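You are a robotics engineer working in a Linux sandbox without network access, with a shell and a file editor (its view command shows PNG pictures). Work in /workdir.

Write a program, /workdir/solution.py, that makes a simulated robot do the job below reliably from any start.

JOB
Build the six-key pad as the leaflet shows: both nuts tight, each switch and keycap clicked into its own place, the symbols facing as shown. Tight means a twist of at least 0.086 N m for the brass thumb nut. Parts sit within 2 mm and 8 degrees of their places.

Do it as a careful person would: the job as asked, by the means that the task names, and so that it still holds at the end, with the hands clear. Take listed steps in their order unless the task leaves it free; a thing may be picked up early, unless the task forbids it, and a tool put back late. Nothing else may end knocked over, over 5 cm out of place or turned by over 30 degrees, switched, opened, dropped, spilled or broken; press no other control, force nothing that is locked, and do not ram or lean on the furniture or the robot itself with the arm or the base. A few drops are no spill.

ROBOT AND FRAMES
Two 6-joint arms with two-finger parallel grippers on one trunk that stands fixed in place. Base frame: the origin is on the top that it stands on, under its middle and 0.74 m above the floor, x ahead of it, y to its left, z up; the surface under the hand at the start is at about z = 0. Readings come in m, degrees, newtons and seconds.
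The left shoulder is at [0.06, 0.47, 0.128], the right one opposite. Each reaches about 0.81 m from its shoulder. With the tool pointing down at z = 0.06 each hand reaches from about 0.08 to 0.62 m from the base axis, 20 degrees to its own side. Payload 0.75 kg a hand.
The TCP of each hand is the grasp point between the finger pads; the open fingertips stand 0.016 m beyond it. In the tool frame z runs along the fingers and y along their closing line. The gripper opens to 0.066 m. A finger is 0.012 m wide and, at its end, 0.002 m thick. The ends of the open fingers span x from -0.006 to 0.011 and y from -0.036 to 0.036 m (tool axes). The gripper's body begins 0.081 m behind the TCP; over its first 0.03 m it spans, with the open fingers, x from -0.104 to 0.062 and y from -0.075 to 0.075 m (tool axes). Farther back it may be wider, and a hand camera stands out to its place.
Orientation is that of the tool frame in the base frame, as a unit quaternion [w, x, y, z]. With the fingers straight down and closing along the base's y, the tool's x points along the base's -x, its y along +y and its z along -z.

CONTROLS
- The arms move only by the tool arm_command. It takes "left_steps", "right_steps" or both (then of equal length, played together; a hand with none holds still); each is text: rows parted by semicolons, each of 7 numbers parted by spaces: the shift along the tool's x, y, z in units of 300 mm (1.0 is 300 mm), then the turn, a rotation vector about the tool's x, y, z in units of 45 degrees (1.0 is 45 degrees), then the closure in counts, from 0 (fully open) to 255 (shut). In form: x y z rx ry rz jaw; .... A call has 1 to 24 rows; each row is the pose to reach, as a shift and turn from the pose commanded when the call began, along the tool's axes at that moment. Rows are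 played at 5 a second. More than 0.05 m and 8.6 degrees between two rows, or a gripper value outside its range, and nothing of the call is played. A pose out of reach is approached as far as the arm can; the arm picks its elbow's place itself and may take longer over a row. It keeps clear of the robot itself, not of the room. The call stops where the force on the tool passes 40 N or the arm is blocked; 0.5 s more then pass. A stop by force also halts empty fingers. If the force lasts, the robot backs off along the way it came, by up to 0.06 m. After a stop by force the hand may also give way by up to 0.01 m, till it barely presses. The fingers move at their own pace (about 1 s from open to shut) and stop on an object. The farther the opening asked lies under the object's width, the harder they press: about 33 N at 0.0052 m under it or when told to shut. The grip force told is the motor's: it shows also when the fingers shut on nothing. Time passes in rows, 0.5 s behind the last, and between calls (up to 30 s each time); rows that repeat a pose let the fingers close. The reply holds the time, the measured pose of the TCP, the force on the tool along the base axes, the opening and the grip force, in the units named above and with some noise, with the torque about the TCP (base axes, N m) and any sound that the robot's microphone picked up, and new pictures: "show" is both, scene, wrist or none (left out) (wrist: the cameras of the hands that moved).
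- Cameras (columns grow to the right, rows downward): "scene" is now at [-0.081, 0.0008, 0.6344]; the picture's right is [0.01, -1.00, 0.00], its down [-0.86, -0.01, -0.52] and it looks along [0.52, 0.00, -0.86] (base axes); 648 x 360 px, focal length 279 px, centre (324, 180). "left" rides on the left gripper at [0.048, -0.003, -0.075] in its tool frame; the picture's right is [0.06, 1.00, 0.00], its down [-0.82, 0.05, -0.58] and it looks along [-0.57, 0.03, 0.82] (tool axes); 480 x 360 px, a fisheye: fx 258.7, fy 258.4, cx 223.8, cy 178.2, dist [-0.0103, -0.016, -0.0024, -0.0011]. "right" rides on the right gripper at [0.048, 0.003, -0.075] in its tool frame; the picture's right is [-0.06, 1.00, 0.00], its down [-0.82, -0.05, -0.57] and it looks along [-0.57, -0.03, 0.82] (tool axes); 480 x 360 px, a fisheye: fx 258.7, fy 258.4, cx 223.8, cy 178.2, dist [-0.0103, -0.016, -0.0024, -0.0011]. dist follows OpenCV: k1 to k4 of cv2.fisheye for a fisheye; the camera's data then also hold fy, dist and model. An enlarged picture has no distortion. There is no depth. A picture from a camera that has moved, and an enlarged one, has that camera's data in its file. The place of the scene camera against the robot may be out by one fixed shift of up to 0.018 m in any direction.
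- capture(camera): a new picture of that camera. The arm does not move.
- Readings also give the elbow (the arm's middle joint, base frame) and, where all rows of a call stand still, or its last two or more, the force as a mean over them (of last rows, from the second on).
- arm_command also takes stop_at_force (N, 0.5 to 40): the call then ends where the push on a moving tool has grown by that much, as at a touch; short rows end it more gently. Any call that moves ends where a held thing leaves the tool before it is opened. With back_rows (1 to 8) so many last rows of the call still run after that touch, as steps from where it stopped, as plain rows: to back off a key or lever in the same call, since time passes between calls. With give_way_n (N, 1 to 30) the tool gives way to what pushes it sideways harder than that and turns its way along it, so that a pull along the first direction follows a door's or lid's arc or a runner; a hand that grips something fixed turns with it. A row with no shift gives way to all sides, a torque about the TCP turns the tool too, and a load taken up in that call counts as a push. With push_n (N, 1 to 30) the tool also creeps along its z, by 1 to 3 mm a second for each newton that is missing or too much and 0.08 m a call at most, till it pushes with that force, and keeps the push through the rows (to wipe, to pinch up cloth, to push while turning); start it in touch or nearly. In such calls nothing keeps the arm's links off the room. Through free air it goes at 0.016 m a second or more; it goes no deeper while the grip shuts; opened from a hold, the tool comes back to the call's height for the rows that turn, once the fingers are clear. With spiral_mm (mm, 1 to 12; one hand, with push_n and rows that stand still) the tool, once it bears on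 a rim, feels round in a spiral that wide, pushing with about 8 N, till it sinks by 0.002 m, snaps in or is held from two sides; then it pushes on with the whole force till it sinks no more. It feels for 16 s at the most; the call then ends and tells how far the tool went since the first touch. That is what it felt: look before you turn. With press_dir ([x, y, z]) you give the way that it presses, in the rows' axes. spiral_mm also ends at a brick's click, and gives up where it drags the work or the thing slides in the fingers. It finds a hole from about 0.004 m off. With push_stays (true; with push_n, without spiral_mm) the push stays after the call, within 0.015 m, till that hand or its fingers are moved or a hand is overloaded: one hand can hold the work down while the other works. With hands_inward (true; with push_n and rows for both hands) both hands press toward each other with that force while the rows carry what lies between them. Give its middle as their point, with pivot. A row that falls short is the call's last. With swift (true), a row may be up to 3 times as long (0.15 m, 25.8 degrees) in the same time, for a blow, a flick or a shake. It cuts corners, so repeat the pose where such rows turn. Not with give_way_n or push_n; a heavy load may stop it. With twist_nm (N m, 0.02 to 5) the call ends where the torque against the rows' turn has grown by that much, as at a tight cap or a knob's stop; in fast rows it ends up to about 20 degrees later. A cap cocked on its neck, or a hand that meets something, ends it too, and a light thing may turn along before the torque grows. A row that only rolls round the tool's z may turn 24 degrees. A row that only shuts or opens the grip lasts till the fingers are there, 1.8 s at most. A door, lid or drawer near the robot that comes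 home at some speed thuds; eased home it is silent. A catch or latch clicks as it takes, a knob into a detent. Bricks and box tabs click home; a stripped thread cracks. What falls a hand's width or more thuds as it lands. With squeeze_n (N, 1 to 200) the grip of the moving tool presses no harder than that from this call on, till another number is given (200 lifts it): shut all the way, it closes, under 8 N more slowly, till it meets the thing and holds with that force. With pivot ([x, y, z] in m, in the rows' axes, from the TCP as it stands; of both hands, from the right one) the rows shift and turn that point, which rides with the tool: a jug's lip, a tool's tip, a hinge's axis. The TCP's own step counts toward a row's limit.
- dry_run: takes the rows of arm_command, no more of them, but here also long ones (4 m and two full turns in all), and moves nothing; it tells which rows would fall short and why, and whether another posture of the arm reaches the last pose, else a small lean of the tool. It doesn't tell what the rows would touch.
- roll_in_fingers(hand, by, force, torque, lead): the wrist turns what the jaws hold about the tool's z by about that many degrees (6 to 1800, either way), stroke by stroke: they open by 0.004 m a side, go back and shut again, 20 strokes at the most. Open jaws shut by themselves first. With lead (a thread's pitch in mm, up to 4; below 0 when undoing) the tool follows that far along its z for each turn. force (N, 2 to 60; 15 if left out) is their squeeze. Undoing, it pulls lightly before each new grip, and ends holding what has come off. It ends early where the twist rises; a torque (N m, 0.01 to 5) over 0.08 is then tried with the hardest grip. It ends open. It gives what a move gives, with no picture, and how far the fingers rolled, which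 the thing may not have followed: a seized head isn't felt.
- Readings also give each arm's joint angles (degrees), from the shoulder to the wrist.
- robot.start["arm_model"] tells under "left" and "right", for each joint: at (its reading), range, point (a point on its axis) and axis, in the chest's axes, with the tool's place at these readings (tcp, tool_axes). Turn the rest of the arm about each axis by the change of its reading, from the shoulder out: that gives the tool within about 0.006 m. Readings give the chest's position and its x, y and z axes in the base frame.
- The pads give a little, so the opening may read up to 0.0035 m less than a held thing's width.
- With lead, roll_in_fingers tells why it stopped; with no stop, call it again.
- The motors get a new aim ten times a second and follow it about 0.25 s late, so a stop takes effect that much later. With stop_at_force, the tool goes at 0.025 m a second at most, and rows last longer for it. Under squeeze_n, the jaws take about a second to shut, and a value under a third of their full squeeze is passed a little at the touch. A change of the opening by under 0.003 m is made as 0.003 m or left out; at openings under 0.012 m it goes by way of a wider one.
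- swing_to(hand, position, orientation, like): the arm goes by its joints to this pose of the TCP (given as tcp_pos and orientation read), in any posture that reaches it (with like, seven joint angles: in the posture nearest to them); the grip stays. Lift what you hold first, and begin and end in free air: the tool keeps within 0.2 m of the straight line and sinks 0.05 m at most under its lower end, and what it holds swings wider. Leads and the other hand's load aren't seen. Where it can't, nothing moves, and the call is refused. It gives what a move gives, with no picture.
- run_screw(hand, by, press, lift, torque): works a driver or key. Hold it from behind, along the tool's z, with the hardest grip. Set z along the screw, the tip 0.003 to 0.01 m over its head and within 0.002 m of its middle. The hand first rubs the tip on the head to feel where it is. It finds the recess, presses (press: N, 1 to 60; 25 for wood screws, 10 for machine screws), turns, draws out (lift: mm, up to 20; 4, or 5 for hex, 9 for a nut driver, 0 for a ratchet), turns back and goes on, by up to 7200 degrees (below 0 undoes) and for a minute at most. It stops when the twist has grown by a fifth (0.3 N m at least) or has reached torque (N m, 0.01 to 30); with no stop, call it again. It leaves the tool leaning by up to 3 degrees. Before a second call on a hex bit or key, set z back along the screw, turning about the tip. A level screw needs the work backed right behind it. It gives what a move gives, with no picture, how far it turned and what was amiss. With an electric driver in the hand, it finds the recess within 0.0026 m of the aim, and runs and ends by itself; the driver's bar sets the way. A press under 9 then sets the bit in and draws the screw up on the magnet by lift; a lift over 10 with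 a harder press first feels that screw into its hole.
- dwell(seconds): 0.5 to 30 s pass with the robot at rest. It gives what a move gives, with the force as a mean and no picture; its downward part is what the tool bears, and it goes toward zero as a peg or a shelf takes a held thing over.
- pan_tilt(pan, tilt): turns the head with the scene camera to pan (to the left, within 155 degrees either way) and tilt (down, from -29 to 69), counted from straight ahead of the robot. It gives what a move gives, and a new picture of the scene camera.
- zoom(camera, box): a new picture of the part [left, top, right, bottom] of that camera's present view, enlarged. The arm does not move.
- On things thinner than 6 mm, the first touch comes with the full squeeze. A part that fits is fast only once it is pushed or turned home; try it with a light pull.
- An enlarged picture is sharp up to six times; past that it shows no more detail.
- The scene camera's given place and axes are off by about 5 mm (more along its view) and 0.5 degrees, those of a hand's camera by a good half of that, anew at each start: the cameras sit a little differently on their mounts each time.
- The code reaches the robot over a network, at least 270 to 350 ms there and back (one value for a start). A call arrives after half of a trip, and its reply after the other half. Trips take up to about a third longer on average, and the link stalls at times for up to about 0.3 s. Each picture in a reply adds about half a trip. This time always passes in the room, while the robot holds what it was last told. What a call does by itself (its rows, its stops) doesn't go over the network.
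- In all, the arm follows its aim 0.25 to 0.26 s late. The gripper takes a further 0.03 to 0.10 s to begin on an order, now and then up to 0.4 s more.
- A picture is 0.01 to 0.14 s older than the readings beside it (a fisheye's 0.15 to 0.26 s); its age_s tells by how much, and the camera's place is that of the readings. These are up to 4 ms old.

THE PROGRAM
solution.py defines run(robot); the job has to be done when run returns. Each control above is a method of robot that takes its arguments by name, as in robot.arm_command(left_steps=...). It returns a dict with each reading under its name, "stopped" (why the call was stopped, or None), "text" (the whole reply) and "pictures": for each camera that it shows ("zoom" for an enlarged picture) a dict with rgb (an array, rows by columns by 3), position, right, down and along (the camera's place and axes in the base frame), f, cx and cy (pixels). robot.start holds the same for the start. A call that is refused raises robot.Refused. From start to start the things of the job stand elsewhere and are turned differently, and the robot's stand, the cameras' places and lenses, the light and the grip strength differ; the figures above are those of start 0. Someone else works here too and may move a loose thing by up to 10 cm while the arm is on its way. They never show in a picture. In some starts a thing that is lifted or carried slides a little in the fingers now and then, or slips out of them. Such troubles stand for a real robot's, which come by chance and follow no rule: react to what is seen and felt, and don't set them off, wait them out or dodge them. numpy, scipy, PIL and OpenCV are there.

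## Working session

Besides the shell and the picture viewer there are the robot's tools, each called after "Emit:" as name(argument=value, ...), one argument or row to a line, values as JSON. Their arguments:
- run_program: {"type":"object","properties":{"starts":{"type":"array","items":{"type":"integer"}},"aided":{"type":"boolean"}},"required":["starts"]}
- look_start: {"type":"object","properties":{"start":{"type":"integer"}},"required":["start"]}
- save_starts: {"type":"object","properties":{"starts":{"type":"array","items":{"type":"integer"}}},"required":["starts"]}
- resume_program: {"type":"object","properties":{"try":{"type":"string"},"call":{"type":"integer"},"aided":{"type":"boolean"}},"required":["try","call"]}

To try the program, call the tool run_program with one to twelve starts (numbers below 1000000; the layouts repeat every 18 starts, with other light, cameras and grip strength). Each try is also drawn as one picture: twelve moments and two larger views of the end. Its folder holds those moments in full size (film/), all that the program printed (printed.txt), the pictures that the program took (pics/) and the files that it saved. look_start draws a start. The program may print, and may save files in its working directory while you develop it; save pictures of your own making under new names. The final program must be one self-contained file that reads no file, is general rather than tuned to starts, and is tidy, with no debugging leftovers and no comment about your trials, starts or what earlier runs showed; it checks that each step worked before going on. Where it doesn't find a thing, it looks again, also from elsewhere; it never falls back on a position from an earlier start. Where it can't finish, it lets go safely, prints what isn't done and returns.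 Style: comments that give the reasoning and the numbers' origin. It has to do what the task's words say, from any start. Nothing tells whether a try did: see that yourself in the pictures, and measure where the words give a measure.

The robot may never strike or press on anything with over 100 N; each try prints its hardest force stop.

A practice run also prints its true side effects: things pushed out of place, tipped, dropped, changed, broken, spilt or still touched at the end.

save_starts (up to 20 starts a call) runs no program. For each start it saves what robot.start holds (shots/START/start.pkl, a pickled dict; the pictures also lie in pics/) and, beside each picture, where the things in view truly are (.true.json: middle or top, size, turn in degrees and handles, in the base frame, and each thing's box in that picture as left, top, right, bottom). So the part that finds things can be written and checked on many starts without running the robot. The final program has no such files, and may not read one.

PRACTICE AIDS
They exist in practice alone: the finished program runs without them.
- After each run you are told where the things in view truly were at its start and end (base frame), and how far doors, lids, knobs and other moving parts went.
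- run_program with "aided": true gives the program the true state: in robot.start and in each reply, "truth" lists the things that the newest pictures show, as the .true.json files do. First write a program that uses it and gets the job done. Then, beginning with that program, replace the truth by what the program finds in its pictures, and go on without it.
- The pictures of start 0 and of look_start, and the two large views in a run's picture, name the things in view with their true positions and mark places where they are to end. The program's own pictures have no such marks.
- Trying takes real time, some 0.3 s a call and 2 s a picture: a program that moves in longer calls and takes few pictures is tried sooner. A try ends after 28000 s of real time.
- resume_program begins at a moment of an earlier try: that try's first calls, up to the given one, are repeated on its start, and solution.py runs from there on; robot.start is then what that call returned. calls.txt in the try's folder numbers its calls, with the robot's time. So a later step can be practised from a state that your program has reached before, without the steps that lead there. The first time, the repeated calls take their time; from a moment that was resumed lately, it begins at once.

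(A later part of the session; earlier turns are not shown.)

```bash
cd /workdir; ls -la . src dev; wc -l src/*.py
```

```text
.:
total 48
drwxr-xr-x  8 agent agent 4096 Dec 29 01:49 .
drwxr-xr-x 22 root  root  4096 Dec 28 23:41 ..
drwxr-xr-x  4 agent agent 4096 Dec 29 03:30 dev
-rw-r--r--  1 agent agent  757 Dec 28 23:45 mont.py
drwxr-xr-x  2 agent agent 4096 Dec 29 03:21 pics
drwxr-xr-x 50 agent agent 4096 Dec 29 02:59 runs
drwxr-xr-x 40 agent agent 4096 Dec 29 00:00 shots
-rw-r--r--  1 agent agent 1700 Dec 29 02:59 solution.py
drwxr-xr-x  3 agent agent 4096 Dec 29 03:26 src
drwxr-xr-x  3 agent agent 4096 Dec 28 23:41 start0

dev:
total 891592
drwxr-xr-x 4 agent agent      4096 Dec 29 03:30 .
drwxr-xr-x 8 agent agent      4096 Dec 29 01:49 ..
drwxr-xr-x 2 agent agent      4096 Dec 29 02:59 __pycache__
-rw-r--r-- 1 agent agent       942 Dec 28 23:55 a1.py
-rw-r--r-- 1 agent agent      1363 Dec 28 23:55 a2.py
-rw-r--r-- 1 agent agent      2609 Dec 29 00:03 a3.py
-rw-r--r-- 1 agent agent      3154 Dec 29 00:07 a4.py
-rw-r--r-- 1 agent agent      2163 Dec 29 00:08 a5.py
-rw-r--r-- 1 agent agent      1593 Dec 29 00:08 a6.py
-rw-r--r-- 1 agent agent      1067 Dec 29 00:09 a7.py
-rw-r--r-- 1 agent agent      1338 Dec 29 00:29 b1.py
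-rw-r--r-- 1 agent agent       446 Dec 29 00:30 b2.py
-rw-r--r-- 1 agent agent      1623 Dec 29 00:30 b3.py
-rw-r--r-- 1 agent agent       843 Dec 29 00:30 b4.py
-rw-r--r-- 1 agent agent      2969 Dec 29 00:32 b5.py
-rw-r--r-- 1 agent agent      3159 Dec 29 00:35 b6.py
-rw-r--r-- 1 agent agent      2716 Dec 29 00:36 b7.py
-rw-r--r-- 1 agent agent       986 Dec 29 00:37 b8.py
-rw-r--r-- 1 agent agent       977 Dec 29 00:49 b9.py
-rw-r--r-- 1 agent agent       422 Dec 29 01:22 c1.py
-rw-r--r-- 1 agent agent      1405 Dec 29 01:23 c2.py
-rw-r--r-- 1 agent agent      1130 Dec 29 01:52 c3.py
-rw-r--r-- 1 agent agent       451 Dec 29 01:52 c4.py
-rw-r--r-- 1 agent agent       570 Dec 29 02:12 c5.py
-rw-r--r-- 1 agent agent    244439 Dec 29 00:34 cal.pkl
-rw-r--r-- 1 agent agent      3470 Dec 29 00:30 dv.py
-rw-r--r-- 1 agent agent      6965 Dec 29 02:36 exp.py
-rw-r--r-- 1 agent agent     10994 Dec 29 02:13 hand_old.py
-rw-r--r-- 1 agent agent      1431 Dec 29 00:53 harness.py
-rw-r--r-- 1 agent agent      4001 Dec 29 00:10 lib0.py
-rw-r--r-- 1 agent agent      1090 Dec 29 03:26 p1.py
-rw-r--r-- 1 agent agent     15332 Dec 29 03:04 pos.pkl
-rw-r--r-- 1 agent agent     60710 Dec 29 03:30 poses.pkl
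-rw-r--r-- 1 agent agent 414900831 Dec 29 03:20 rooms.pkl
-rw-r--r-- 1 agent agent 414959735 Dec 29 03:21 rooms2.pkl
-rw-r--r-- 1 agent agent       391 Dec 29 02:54 s1.py
-rw-r--r-- 1 agent agent      1390 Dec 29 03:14 s10.py
-rw-r--r-- 1 agent agent      1914 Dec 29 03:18 s11.py
-rw-r--r-- 1 agent agent       328 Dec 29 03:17 s12.py
-rw-r--r-- 1 agent agent       750 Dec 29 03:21 s13.py
-rw-r--r-- 1 agent agent       280 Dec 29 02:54 s2.py
-rw-r--r-- 1 agent agent       520 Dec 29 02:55 s3.py
-rw-r--r-- 1 agent agent       482 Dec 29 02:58 s4.py
-rw-r--r-- 1 agent agent       320 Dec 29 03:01 s5.py
-rw-r--r-- 1 agent agent      1634 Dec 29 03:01 s6.py
-rw-r--r-- 1 agent agent       696 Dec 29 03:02 s7.py
-rw-r--r-- 1 agent agent      2180 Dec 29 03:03 s8.py
-rw-r--r-- 1 agent agent      1359 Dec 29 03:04 s9.py
drwxr-xr-x 3 agent agent      4096 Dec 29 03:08 src_old
-rw-r--r-- 1 agent agent       851 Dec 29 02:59 survey_capture.py
-rw-r--r-- 1 agent agent       476 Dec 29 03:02 sv.py
-rw-r--r-- 1 agent agent  82577457 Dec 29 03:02 tops.pkl
-rw-r--r-- 1 agent agent      8687 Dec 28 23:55 vis0.py

src:
total 96
drwxr-xr-x 3 agent agent  4096 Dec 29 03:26 .
drwxr-xr-x 8 agent agent  4096 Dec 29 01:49 ..
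drwxr-xr-x 2 agent agent  4096 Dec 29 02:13 __pycache__
-rw-r--r-- 1 agent agent  1955 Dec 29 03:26 a_geometry.py
-rw-r--r-- 1 agent agent 10502 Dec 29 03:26 b_shapes.py
-rw-r--r-- 1 agent agent 12241 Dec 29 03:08 c_vision.py
-rw-r--r-- 1 agent agent  3157 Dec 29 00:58 d_arm.py
-rw-r--r-- 1 agent agent  7575 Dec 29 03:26 e_things.py
-rw-r--r-- 1 agent agent 14620 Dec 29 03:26 f_survey.py
-rw-r--r-- 1 agent agent 15071 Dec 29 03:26 g_hand.py
-rw-r--r-- 1 agent agent  9162 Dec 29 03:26 h_plan.py
   88 src/a_geometry.py
  250 src/b_shapes.py
  220 src/c_vision.py
   70 src/d_arm.py
  166 src/e_things.py
  273 src/f_survey.py
  309 src/g_hand.py
  179 src/h_plan.py
 1555 total
```

```bash
cd /workdir; cat src/a_geometry.py src/b_shapes.py
```

```text
import copy
from functools import partial
from itertools import islice, product

import cv2
import numpy as np
from scipy.optimize import linear_sum_assignment
from scipy.spatial import ConvexHull
from scipy.spatial.transform import Rotation

MM = 1e-3
DEG = np.pi / 180


# ---------------------------------------------------------------- poses (4 x 4, metres)

def pose(R=None, p=None):
    T = np.eye(4)
    if R is not None:
        T[:3, :3] = R
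    if p is not None:
        T[:3, 3] = p
    return T


def shift(x=0.0, y=0.0, z=0.0):
    return pose(p=(x, y, z))


def rotation(vector):
    return cv2.Rodrigues(np.array(vector, float))[0]


def turn(axis, degrees):
    return pose(rotation(np.eye(3)["xyz".index(axis)] * degrees * DEG))


def swivel(T, degrees):
    """A pose turned about the vertical through its own origin."""
    return pose(turn("z", degrees)[:3, :3] @ T[:3, :3], T[:3, 3])


def inverse(T):
    return pose(T[:3, :3].T, -T[:3, :3].T @ T[:3, 3])


def apply(T, points):
    return np.asarray(points) @ T[:3, :3].T + T[:3, 3]


def from_vector(x):
    """Pose from a shift and a rotation vector."""
    return pose(rotation(x[3:]), x[:3])


def to_vector(T):
    return np.r_[T[:3, 3], Rotation.from_matrix(T[:3, :3]).as_rotvec()]


def distance(A, B):
    return float(np.linalg.norm(A[:3, 3] - B[:3, 3]))


def angle(A, B):
    """Degrees between the orientations of two poses."""
    return float(np.arccos(np.clip((np.trace(A[:3, :3].T @ B[:3, :3]) - 1) / 2, -1, 1)) / DEG)


def tilt(T):
    """Degrees between a pose's z axis and the vertical."""
    return float(np.arccos(np.clip(T[2, 2], -1, 1)) / DEG)


def bearing(v):
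    return float(np.arctan2(v[1], v[0]) / DEG)


def wrap(degrees, period=360):
    return (degrees + period / 2) % period - period / 2


def unit(v):
    return v / (np.linalg.norm(v, axis=-1, keepdims=True) + 1e-12)


def nearest_rotation(M):
    u, _, vt = np.linalg.svd(M)
    return u @ vt
from a_geometry import *


# ---------------------------------------------------------------- wire models

def rect(w, d, z, x=0.0, y=0.0):
    return np.array([[x + w / 2, y + d / 2, z], [x - w / 2, y + d / 2, z],
                     [x - w / 2, y - d / 2, z], [x + w / 2, y - d / 2, z]])


def ring(r, z, x=0.0, y=0.0, n=24):
    a = np.arange(n) * 2 * np.pi / n
    return np.c_[x + r * np.cos(a), y + r * np.sin(a), np.full(n, z)]


class Shape:
    """What a camera can see of a thing: straight edges, and convex solids that hide edges.

    Built in millimetres, kept in metres. An edge is a row of its two ends and, on a round
    wall, the normals of the two facets beside it: such an edge shows only on the outline.
    """

    def __init__(self):
        self.edges = np.zeros((0, 12))
        self.solids, self.hulls = [], []      # each solid's planes, and its corners
        self.corners = np.zeros((0, 3))

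    @property
    def radius(self):
        return np.linalg.norm(self.edges[:, :3], axis=1).max()

    def line(self, a, b, normals=(0,) * 6):
        self.edges = np.r_[self.edges, [np.r_[np.multiply(a, MM), np.multiply(b, MM), normals]]]
        return self

    def loop(self, points):
        for a, b in zip(points, np.roll(points, -1, 0)):
            self.line(a, b)
        return self

    def solid(self, *outlines):
        points = np.concatenate(outlines) * MM
        self.solids.append(np.unique(ConvexHull(points).equations.round(7), axis=0))
        self.hulls.append(points)
        self.corners = np.r_[self.corners, points]
        return self

    def prism(self, low, high, smooth=False, loops=(True, True)):
        self.solid(low, high)
        for outline, drawn in zip((low, high), loops):
            if drawn:
                self.loop(outline)
        n = unit(np.cross(np.roll(low, -1, 0) - low, high - low))
        for i in range(len(low)):
            self.line(low[i], high[i], np.r_[n[i - 1], n[i]] if smooth else (0,) * 6)
        return self

    def box(self, w, d, bottom, top, x=0.0, y=0.0, loops=(True, True)):
        return self.prism(rect(w, d, bottom, x, y), rect(w, d, top, x, y), loops=loops)

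    def add(self, other, T=np.eye(4), edges=True):
        """Joins another shape at pose T; without its edges it only hides things."""
        R = T[:3, :3]
        if edges:
            e = other.edges
            moved = np.c_[apply(T, e[:, :3]), apply(T, e[:, 3:6]), e[:, 6:9] @ R.T, e[:, 9:] @ R.T]
            self.edges = np.r_[self.edges, moved]
            self.corners = np.r_[self.corners, apply(T, other.corners)]
        self.solids += [planes @ inverse(T) for planes in other.solids]
        return self

    def hides(self, points, eye):
        """Which of the points are hidden from the eye (both in the shape's frame)."""
        hidden = np.zeros(len(points), bool)
        for planes in self.solids:
            # Clip each line of sight against the solid, shrunk so that its own edges stay out.
            depth = points @ planes[:, :3].T + planes[:, 3] + 0.06 * MM
            rate = (eye - points) @ planes[:, :3].T
            rate[np.abs(rate) < 1e-12] = 1e-12
            t = -depth / rate
            hidden |= np.where(rate < 0, t, 0).max(1).clip(0) < np.where(rate > 0, t, 1).min(1).clip(None, 1)
        return hidden

    def samples(self, step):
        """Points along all edges, no more than `step` apart."""
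        return np.concatenate([np.linspace(a, b, int(np.linalg.norm(a - b) / step) + 2)[1:]
                               for a, b in zip(self.edges[:, :3], self.edges[:, 3:6])])

    def clearance(self, points):
        """How far each point stays outside the solids, at least; negative inside one."""
        return np.min([(points @ planes[:, :3].T + planes[:, 3]).max(1) for planes in self.solids], axis=0)


# All sizes (mm) were measured by fitting these models to enlarged hand-camera pictures.
# The pad's frame: origin under the base's middle, x along the row of keys, orange stripe at -y.
STUD_X = (-75.0, 75.0)
KEY_X = tuple(19.0 * (i - 2.5) for i in range(6))
DECK_Z, SEAT_Z, STUD_TOP = 15.0, 19.0, 31.0
BOARD_THICK, PLATE_THICK, NUT_HEIGHT, CAP_HEIGHT = 1.6, 5.0, 12.0, 11.0
HOUSING_TOP, STEM_TOP = 6.65, 10.8
PLATE_TOP = SEAT_Z + BOARD_THICK + PLATE_THICK


def rounded(w, d, r, z):
    arc = ring(r, 0, n=16)
    return np.array([corner + arc[(4 * i + k) % 16]
                     for i, corner in enumerate(rect(w - 2 * r, d - 2 * r, z)) for k in range(5)])


def base_shape():
    foot, rim, deck = rounded(189.8, 83.9, 8, 1), rounded(189.8, 83.9, 8, 12), rounded(186.2, 80.1, 6.5, DECK_Z)
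    s = Shape().solid(foot, rim, deck)
    # The chamfer's edges count only against the table: the near ones are faint and mislead.
    for i in range(len(rim)):
        wall, chamfer = (unit(np.cross(rim[i] - rim[i - 1], up)) for up in ((0, 0, 1), deck[i] - rim[i]))
        s.line(rim[i - 1], rim[i], np.r_[wall, chamfer]).line(deck[i - 1], deck[i], np.r_[chamfer, 0, 0, 1])
    for y in (-9, 9):
        s.box(120, 3.1, DECK_Z, 18.7, y=y)
    for x in STUD_X:
        s.prism(ring(6.03, DECK_Z, x, n=6), ring(6.03, 18.9, x, n=6))
        s.prism(ring(2.05, SEAT_Z, x, n=12), ring(2.05, STUD_TOP - 1.1, x, n=12), True, (False, False))
        s.prism(ring(2.05, STUD_TOP - 1.1, x, n=12), ring(1.22, STUD_TOP, x, n=12), True, (False, True))
    return s.loop(rect(170.2, 5.15, DECK_Z + 0.05, y=-33.95))


def board_shape():
    top = BOARD_THICK
    s = Shape().solid(rect(170, 32, 0), rect(170, 32, top)).solid(rect(34, 20, 0, -43, 24), rect(34, 20, top, -43, 24))
    s.solid(rect(28, 13, top, -43, 27), rect(28, 13, 5, -43, 27))      # the socket and the chip on the tab
    outline = np.array([(85, 16), (-26, 16), (-26, 34), (-60, 34), (-60, 16), (-85, 16), (-85, -16), (85, -16)])
    for z in (0, top):
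        s.loop(np.c_[outline, np.full(8, z)])
    for x in STUD_X + KEY_X:
        s.loop(ring(4.1, top, x, n=16)).loop(ring(2.3 if x in STUD_X else 2.16, top, x, n=16))
    return s


def plate_shape():
    top = PLATE_THICK
    s = Shape().box(170, 32, 0, top)
    for x in STUD_X:
        s.loop(ring(2.2, top, x, n=16))
    for x in KEY_X:
        s.loop(rect(14.24, 14.24, top, x))
    return s


def nut_shape():
    return Shape().prism(ring(8.9, 3), ring(8.9, NUT_HEIGHT), True).loop(ring(2.39, NUT_HEIGHT, n=16))


def plus(long, short, z):
    a, b = long / 2, short / 2
    return np.array([(x * c - y * s, x * s + y * c, z) for c, s in ((1, 0), (0, 1), (-1, 0), (0, -1))
                     for x, y in ((a, -b), (a, b), (b, b))])


def switch_shape():
    """Origin in the middle of the flange's underside, which comes to lie on the plate."""
    s = Shape().prism(ring(1.25, -7.9, n=12), ring(1.82, -4.9, n=12), True, (False, False))
    s.prism(rect(12.2, 12.2, -4.9), rect(13.95, 13.95, -3.05), loops=(True, False))
    s.box(13.95, 13.95, -3.05, 0, loops=(False, False)).box(15.5, 15.5, 0, 1.17)
    s.prism(rect(14.55, 14.55, 1.17), rect(13.46, 13.46, HOUSING_TOP), loops=(False, True))
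    s.loop(rect(6.7, 6.7, HOUSING_TOP)).loop(plus(4, 1.35, STEM_TOP))
    for w, d in ((4, 1.35), (1.35, 4)):
        s.solid(rect(w, d, HOUSING_TOP), rect(w, d, STEM_TOP))
    return s


def triangle(back, point):
    return [(back, -3.7), (point, 0), (back, 3.7)]


def cap_shape(symbol):
    s = Shape().prism(rect(18, 18, 0), rect(15.5, 15.5, CAP_HEIGHT))
    for outline in symbol:
        s.loop(np.c_[np.array(outline)[:, :2], np.full(len(outline), CAP_HEIGHT)])
    return s


SYMBOLS = {"white": [triangle(4.9, 0), triangle(0, -4.9)],
           "teal": [triangle(-3, 4.2)],
           "grey": [triangle(-4.9, 0), triangle(0, 4.9)],
           "orange": [rect(6.4, 6.4, 0)],
           "black": [rect(8.7, 2, 0)],
           "pink": [plus(8.6, 2, 0)]}


def tray_shape():
    s = Shape().box(134, 84, 0, 12)
    for x in (-46, 0, 46):
        s.loop(rect(14.4, 14.4, 12, x, -24)).loop(rect(14.4, 14.4, 12, x, 24))
    return s


def stand_shape():
    s = Shape().box(129, 50, 0, 3, loops=(False, True))
    for x in (-57.5, 57.5):
        s.box(7.7, 49.5, 3, 14, x, loops=(False, True))
    return s


def leaflet_shape():
    """An A3 card that leans back by 30 degrees; origin in the middle of its foot, x to its back."""
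    face = np.array([(0, 211, 0), (0, -211, 0), (151, -211, 261.5), (151, 211, 261.5)])
    return Shape().loop(face).solid(face, face[:2] + (200, 0, 0))


# The tool's frame has its origin between the very ends of the fingers, as found by touching the table.

def both_fingers(gap, *points):
    """Points of a finger (y outward from its pad) on both sides, at an opening of `gap` mm."""
    return [np.array([(x, side * (gap / 2 + y), z) for x, y, z in points]) for side in (-1, 1)]


def finger_shape(gap):
    """The fingers' outline near their tips, as the hand's camera sees it."""
    s = Shape()
    for front, outer, rear, knee, root in both_fingers(gap, (4.5, 0.17, 1.8), (4.5, 1.74, 1.8), (-4.82, -0.12, 0.06),
                                                       (9.73, 11.5, -22.5), (-15.7, 2.94, -29.5)):
        s.line(front, rear).line(front, outer).line(outer, knee).line(rear, root)
    return s


def finger_screen(gap):
    """What the fingers hide from the hand's camera, with about 0.4 mm to spare."""
    s = Shape()
    for points in both_fingers(gap, (5.7, -0.3, 0.4), (5.7, 2.1, 0.4), (-5.2, -0.5, 0.4), (-5.2, 2.5, 0.4),
                               (18, 27, -60), (18, 5, -60), (-33, 7, -75), (-33, 45, -75)):
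        s.solid(points)
    for points in both_fingers(gap, (23, 8, -56), (23, 36, -56), (27, 8, -70), (27, 36, -70),
                               (-28, 8, -95), (-28, 50, -95)):
        s.solid(points)
    return s


def finger_body():
    """Points on the hull of the finger at +y, with the jaws shut."""
    s = Shape()
    sections = [np.array([(front, inner, z), (rear, inner, z), (rear, outer, z), ((front + rear) / 2, outer, z),
                          (front, outer, z)])
                for z, rear, front, inner, outer in ((0, -5.5, 5.5, 0, 2), (-25, -15, 12, 2, 13), (-70, -33, 29, 6, 30))]
    tip = Shape().prism(sections[0], sections[1], loops=(True, False))
    return np.r_[tip.samples(2.5 * MM), s.prism(sections[1], sections[2]).samples(8 * MM)]


def gripper_body():
    """Points on the rail, the camera and the bracket opposite it."""
    s = Shape().box(68, 152, -122, -92, -2).box(34, 30, -112, -84, 47).box(80, 52, -145, -108, -70)
    return s.samples(12 * MM)
```

```bash
cd /workdir; cat src/c_vision.py src/d_arm.py
```

```text
from b_shapes import *


# ---------------------------------------------------------------- pictures and model fitting

class Picture:
    """A camera's picture with its lens; `pose` is the camera's pose in the robot's base frame."""

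    def __init__(self, data):
        self.rgb = data["rgb"]
        self.height, self.width = self.rgb.shape[:2]
        axes = np.stack([data["right"], data["down"], data["along"]], 1)
        self.pose = pose(nearest_rotation(axes), data["position"])
        self.focal = np.array([data["f"], data.get("fy", data["f"])])
        self.centre = np.array([data["cx"], data["cy"]]) - 0.5      # pixel middles count from 0.5
        self.fisheye = data.get("dist")
        self.smooth = cv2.GaussianBlur(self.rgb.astype(np.float32), (0, 0), 1.0)

    def around(self, point, radius):
        """The part of this picture that lies within `radius` (m) of a point."""
        middle, half = self.project(point)[0], radius / self.grain(point)
        (u0, v0), (u1, v1) = np.clip([middle - half, middle + half], 0, (self.width, self.height)).astype(int)
        part = copy.copy(self)
        part.rgb, part.smooth = self.rgb[v0:v1, u0:u1], self.smooth[v0:v1, u0:u1]
        part.height, part.width, part.centre = v1 - v0, u1 - u0, self.centre - (u0, v0)
        return part

    def grain(self, point):
        """Metres to a pixel at a point."""
        seen = apply(inverse(self.pose), point)
        return (seen[2] if self.fisheye is None else np.linalg.norm(seen)) / self.focal[0]

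    def _bend(self, theta):
        return 1 + sum(k * theta ** (2 * i + 2) for i, k in enumerate(self.fisheye))

    def pixels(self, points):
        """Where points, given in the camera's frame, show."""
        if self.fisheye is None:
            return points[:, :2] / np.maximum(points[:, 2:], 1e-4) * self.focal + self.centre
        r = np.hypot(points[:, :1], points[:, 1:2]) + 1e-12
        theta = np.arctan2(r, points[:, 2:])
        return points[:, :2] / r * theta * self._bend(theta) * self.focal + self.centre

    def rays(self, pixels):
        m = (np.atleast_2d(pixels) - self.centre) / self.focal
        if self.fisheye is None:
            return unit(np.c_[m, np.ones(len(m))])
        bent = theta = np.linalg.norm(m, axis=1, keepdims=True) + 1e-12
        for _ in range(6):
            theta = bent / self._bend(theta)
        return np.c_[m / bent * np.sin(theta), np.cos(theta)]

    def project(self, points):
        return self.pixels(apply(inverse(self.pose), np.atleast_2d(points)))

    def on_level(self, pixels, z):
        """Where the pixels' rays meet the level plane at height z."""
        rays = self.rays(pixels) @ self.pose[:3, :3].T
        return self.pose[:3, 3] + rays * ((z - self.pose[2, 3]) / np.minimum(rays[:, 2:], -1e-3))

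    def inside(self, pixels, margin=3):
        return ((pixels > margin) & (pixels < np.array([self.width, self.height]) - 1 - margin)).all(1)


class Outline:
    """Points every few pixels along the edges of a shape at pose T that a picture shows."""

    def __init__(self, picture, shape, T, step=5.0, screen=None, clip=True):
        view = inverse(picture.pose) @ T
        eye, e = inverse(view)[:3, 3], shape.edges
        sight = eye - e[:, :3]
        sides = (e[:, 6:9] * sight).sum(1) * (e[:, 9:] * sight).sum(1)
        a, b = apply(view, e[:, :3]), apply(view, e[:, 3:6])
        length = np.linalg.norm(picture.pixels(a) - picture.pixels(b), axis=1).clip(0, 3000)
        # Carrying the remainder from edge to edge samples a ring of short edges evenly, too.
        reach = np.cumsum(np.where(sides <= 0, length, 0))
        at = np.arange(step / 2, reach[-1], step)
        i = np.searchsorted(reach, at)
        along = e[i, 3:6] - e[i, :3]
        points = e[i, 3:6] - along * ((reach[i] - at) / length[i])[:, None]
        seen = apply(view, points)
        keep = (seen[:, 2] > 0.01) & (picture.inside(picture.pixels(seen)) | (not clip))
        keep[keep] = ~shape.hides(points[keep], eye)
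        if screen is not None:
            keep[keep] = ~screen.hides(apply(T, points[keep]), picture.pose[:3, 3])
        self.picture, self.points, self.edge = picture, points[keep], i[keep]
        self.pixels = picture.pixels(seen[keep])
        self.tangents = unit(picture.pixels(apply(view, self.points + unit(along[keep]) * 1e-4)) - self.pixels)
        self.normals = self.tangents[:, ::-1] * (-1, 1)

    def match(self, radius):
        """Finds the picture's edge across each point, within `radius` pixels."""
        offsets = np.arange(-radius - 1, radius + 1.01, 0.5)
        profile = 0
        for slide in (-1.5, 0, 1.5):
            at = (self.pixels + self.tangents * slide)[:, None] + self.normals[:, None] * offsets[:, None]
            profile = profile + cv2.remap(self.picture.smooth, at.astype(np.float32), None, cv2.INTER_LINEAR,
                                          borderMode=cv2.BORDER_REPLICATE) / 3
        # The grain grows with the root of the brightness, so slopes are judged against that.
        profile = profile * 4 / np.sqrt(profile.mean(1, keepdims=True) + 8)
        slope = np.linalg.norm(profile[:, 2:] - profile[:, :-2], axis=2)
        before, here, after, offsets = slope[:, :-2], slope[:, 1:-1], slope[:, 2:], offsets[2:-2]
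        merit = ((here >= before) & (here >= after)) * here / (here + 3) * np.exp(-0.8 * (offsets / radius) ** 2)
        best = np.arange(len(merit)), merit.argmax(1)
        a, b, c = before[best], here[best], after[best]
        offset = offsets[best[1]] + 0.5 * np.clip(0.5 * (a - c) / np.minimum(a - 2 * b + c, -1e-6), -1, 1)
        self.found = self.pixels + self.normals * offset[:, None]
        self.weights = (merit[best] > 0) * (b > 0.8) * (b / (b + 2)) ** 2      # 0.8: the grain's slope

    def misfit(self, T):
        """Distances (pixels) to the found edges at pose T, and their change with a step of T."""
        view = inverse(self.picture.pose) @ T
        seen = apply(view, self.points)
        pixels = self.picture.pixels(seen)
        pull = np.stack([((self.picture.pixels(seen + axis * 1e-6) - pixels) * self.normals).sum(1) / 1e-6
                         for axis in view[:3, :3].T], 1)
        return ((self.found - pixels) * self.normals).sum(1), np.c_[pull, np.cross(self.points, pull)]


class Fit:
    """A fitted pose, the share of the model's edges that the pictures confirm, and its information."""

    def __init__(self, T, share=0.0, count=0, information=np.zeros((6, 6))):
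        self.pose, self.share, self.count, self.information = T, share, count, information


def near(metres, degrees):
    """A prior: the pose is about as guessed. Priors give misfits in standard deviations."""
    return lambda guess, T: to_vector(inverse(guess) @ T) / ((metres,) * 3 + (degrees * DEG,) * 3)


def resting(metres, degrees):
    """A prior: height and tilt are about as guessed, place and turn on the table are free."""
    return lambda guess, T: np.r_[(T[:3, 3] - guess[:3, 3]) / (0.3, 0.3, metres),
                                  np.cross(T[2, :3], guess[2, :3]) / (degrees * DEG)]


def refine(picture, shape, T, prior, radii=(5, 3, 2, 2), screen=None):
    """Moves a shape from pose T till its edges lie on the picture's; prior(T) holds it back."""
    step = np.clip(shape.radius / picture.grain(T[:3, 3]) / 8, 2, 5)
    for radius in radii:
        outline = Outline(picture, shape, T, step, screen)
        if len(outline.points) < 12:
            return Fit(T)
        outline.match(radius)
        found, known = outline.weights, prior(T)
        slope = np.stack([(prior(T @ from_vector(step * 1e-6)) - known) / 1e-6 for step in np.eye(6)], 1)
        for width in (0.5, 0.3, 0.2, 0.2):
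            misfit, J = outline.misfit(T)
            # Neighbouring points share their errors, so ten of them count as one of 1 px.
            weights = 0.1 * found / (1 + (misfit / max(0.5, radius * width)) ** 2)
            information = J.T @ (J * weights[:, None])
            T = T @ from_vector(np.linalg.solve(information + slope.T @ slope + np.eye(6),
                                                J.T @ (misfit * weights) - slope.T @ prior(T)))
    return Fit(T, float(np.mean((np.abs(misfit) < 1) * np.minimum(1, found / 0.4))), len(found), information)


class EdgeMap:
    """A shrunken picture's edge strength in eight directions, to try many poses quickly."""

    def __init__(self, picture, shrink, reach, blind=None):
        self.picture, self.shrink, self.reach = picture, shrink, int(np.ceil(reach / shrink))
        size = round(picture.width / shrink), round(picture.height / shrink)
        self.scale = np.divide(size, (picture.width, picture.height))
        small = cv2.resize(picture.rgb.astype(np.float32), size, interpolation=cv2.INTER_AREA)
        small = cv2.GaussianBlur(8 * np.sqrt(small + 8), (0, 0), 0.8)
        gx, gy = cv2.Sobel(small, -1, 1, 0) / 8, cv2.Sobel(small, -1, 0, 1) / 8
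        xx, xy, yy = (gx * gx).sum(2), (gx * gy).sum(2), (gy * gy).sum(2)
        strength = np.sqrt(xx + yy)
        if blind is not None:
            strength *= 1 - cv2.resize(blind, size, interpolation=cv2.INTER_NEAREST)
        self.pad = 2 * self.reach + 1
        self.maps = []
        for a in np.arange(8) * np.pi / 4:
            agree = ((xx - yy) * np.cos(a) + 2 * xy * np.sin(a)) / (xx + yy + 1e-6)
            merit = np.maximum(agree, 0) ** 2 * strength ** 2 / (strength ** 2 + 2.0 ** 2)
            self.maps.append(np.pad(merit.astype(np.float32), self.pad, constant_values=0.1))

    def slide(self, shape, T, screen=None):
        """The best merit of the shape's outline when slid over the picture, and the pose for it."""
        outline = Outline(self.picture, shape, T, 2.5 * self.shrink, screen, clip=False)
        r = self.reach
        at = np.round((outline.pixels + 0.5) * self.scale - 0.5).astype(int) + self.pad
        near = ((at >= r) & (at < np.array(self.maps[0].shape[::-1]) - r)).all(1)
        if near.sum() < 8:
            return 0.0, T
        bins = np.round(np.arctan2(outline.normals[:, 1], outline.normals[:, 0]) / (np.pi / 8)).astype(int) % 8
        total = sum(self.maps[k][v - r:v + r + 1, u - r:u + r + 1] for (u, v), k in zip(at[near], bins[near]))
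        v, u = np.unravel_index(total.argmax(), total.shape)
        middle = apply(inverse(self.picture.pose) @ T, outline.points[near].mean(0))
        ray = self.picture.rays(self.picture.pixels(middle[None]) + (np.array([u, v]) - r) / self.scale)[0]
        step = self.picture.pose[:3, :3] @ (ray * middle[2] / ray[2] - middle)
        return float(total.max() / (near.sum() + 5)), shift(*step) @ T


def search(picture, shape, guesses, reach, detail, prior, screen=None, tries=3):
    """The best fit that starts within `reach` (m) of one of the guessed poses.

    `detail` (m) is how far a guess's outline may be off in form; it sets the coarseness.
    """
    grain = picture.grain(guesses[0][:3, 3])
    shrink = max(1.0, detail / grain)
    edges = EdgeMap(picture, shrink, reach / grain)
    ranked = sorted(((*edges.slide(shape, guess, screen), guess) for guess in guesses), key=lambda found: -found[0])
    radii = [r for r in (16, 10, 6, 4) if r < 3.5 * shrink] + [3, 2, 2]
    return max((refine(picture, shape, T, partial(prior, guess), radii, screen) for _, T, guess in ranked[:tries]),
               key=lambda fit: fit.share)


def search_closely(picture, shape, guesses, reach, detail, prior, screen=None, tries=3):
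    """A search, and a finer one around its result: close parallel edges easily catch a fit."""
    fit = search(picture, shape, guesses, reach, detail, prior, screen, tries)
    guess = min(guesses, key=lambda T: angle(T, fit.pose))
    grain = picture.grain(fit.pose[:3, 3])
    step = 4 * grain / shape.radius         # moves the outline by about four pixels
    sight = fit.pose[:3, 3] - picture.pose[:3, 3]
    nearby = [fit.pose] + [shift(*sight * s) @ fit.pose for s in (-step, step)]
    nearby += [fit.pose @ pose(rotation(axis * s)) for axis in np.eye(3) for s in (-step, step)]
    finer = search(picture, shape, nearby, 16 * grain, 2.5 * grain, lambda _, T: prior(guess, T), screen)
    return max(fit, finer, key=lambda found: found.share)
from c_vision import *


# ---------------------------------------------------------------- the arm's geometry and its errors

JOINTS = [0, 1, 3, 4, 5, 6]             # the third of the seven readings is no joint
GIVE = np.array([0, 0.134, 0.118, 0, 0, 0])     # degrees that shoulder and elbow yield to 1 N m
DOWN = pose(np.diag([-1.0, 1.0, -1.0]))  # fingers down, camera looking along the base's x


def reading(reply, side):
    w, x, y, z = reply[side + "_orientation"]
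    return pose(Rotation.from_quat([x, y, z, w]).as_matrix(), reply[side + "_tcp_pos"])


class Chain:
    """An arm's kinematics from robot.start["arm_model"]; joint angles are in degrees."""

    def __init__(self, start, side):
        model, chest = start["arm_model"][side], np.array(start["chest position"])
        self.at = np.array(model["at"])[JOINTS]
        self.limits = np.array(model["range"])[JOINTS]
        self.points = np.array(model["point"])[JOINTS] + chest
        self.axes = unit(np.array(model["axis"])[JOINTS])
        self.home = pose(nearest_rotation(np.array(model["tool_axes"]).T), np.array(model["tcp"]) + chest)
        self.offsets, self.mount, self.flange = np.zeros(6), np.eye(4), np.eye(4)

    def frames(self, q):
        """The tool's pose, and a point on each joint's axis and that axis."""
        T, points, axes = self.mount, [], []
        for axis, point, a in zip(self.axes, self.points, (q + self.offsets - self.at) * DEG):
            points.append(T[:3, :3] @ point + T[:3, 3])
            axes.append(T[:3, :3] @ axis)
            R = rotation(axis * a)
            T = T @ pose(R, point - R @ point)
        return T @ self.home @ self.flange, np.array(points), np.array(axes)

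    def tool(self, q):
        return self.frames(q)[0]

    def jacobian(self, q):
        T, points, axes = self.frames(q)
        return T, np.r_[np.cross(axes, T[:3, 3] - points).T, axes.T] * DEG

    def solve(self, goal, q):
        """The joint angles near q for a pose, or None."""
        for _ in range(25):
            T, J = self.jacobian(q)
            miss = np.r_[goal[:3, 3] - T[:3, 3], to_vector(goal @ inverse(T))[3:]]
            if np.abs(miss).max() < 2e-6:
                return q
            step = np.linalg.solve(J.T @ J + 1e-10 * np.eye(6), J.T @ miss)
            q = q + step * min(1, 25 / np.abs(step).max())
        return None

    def loads(self, q):
        """Gravity's torque on each joint (N m), with guessed link masses."""
        T, points, axes = self.frames(q)
        middles = np.r_[(points[1:5] + points[2:6]) / 2, [apply(T, (0, 0, -0.09))]]
        weights = np.outer((0.8, 0.4, 0.35, 0.3, 0.6), (0, 0, -9.81))
        return np.array([np.cross(middles[max(j - 1, 0):] - points[j], weights[max(j - 1, 0):]).sum(0) @ axes[j]
                         for j in range(6)])

    def slack(self, q):
        """How far each joint sags under its order, and how far friction lets it trail (degrees).

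        Both were fitted to the readings after some 250 free moves.
        """
        load = self.loads(q)
        return load * GIVE, (0.1, 0.1, 0.08, 0.18, 0.2, 0.18) + np.abs(load) * (0, 0.09, 0.08, 0, 0, 0)
```

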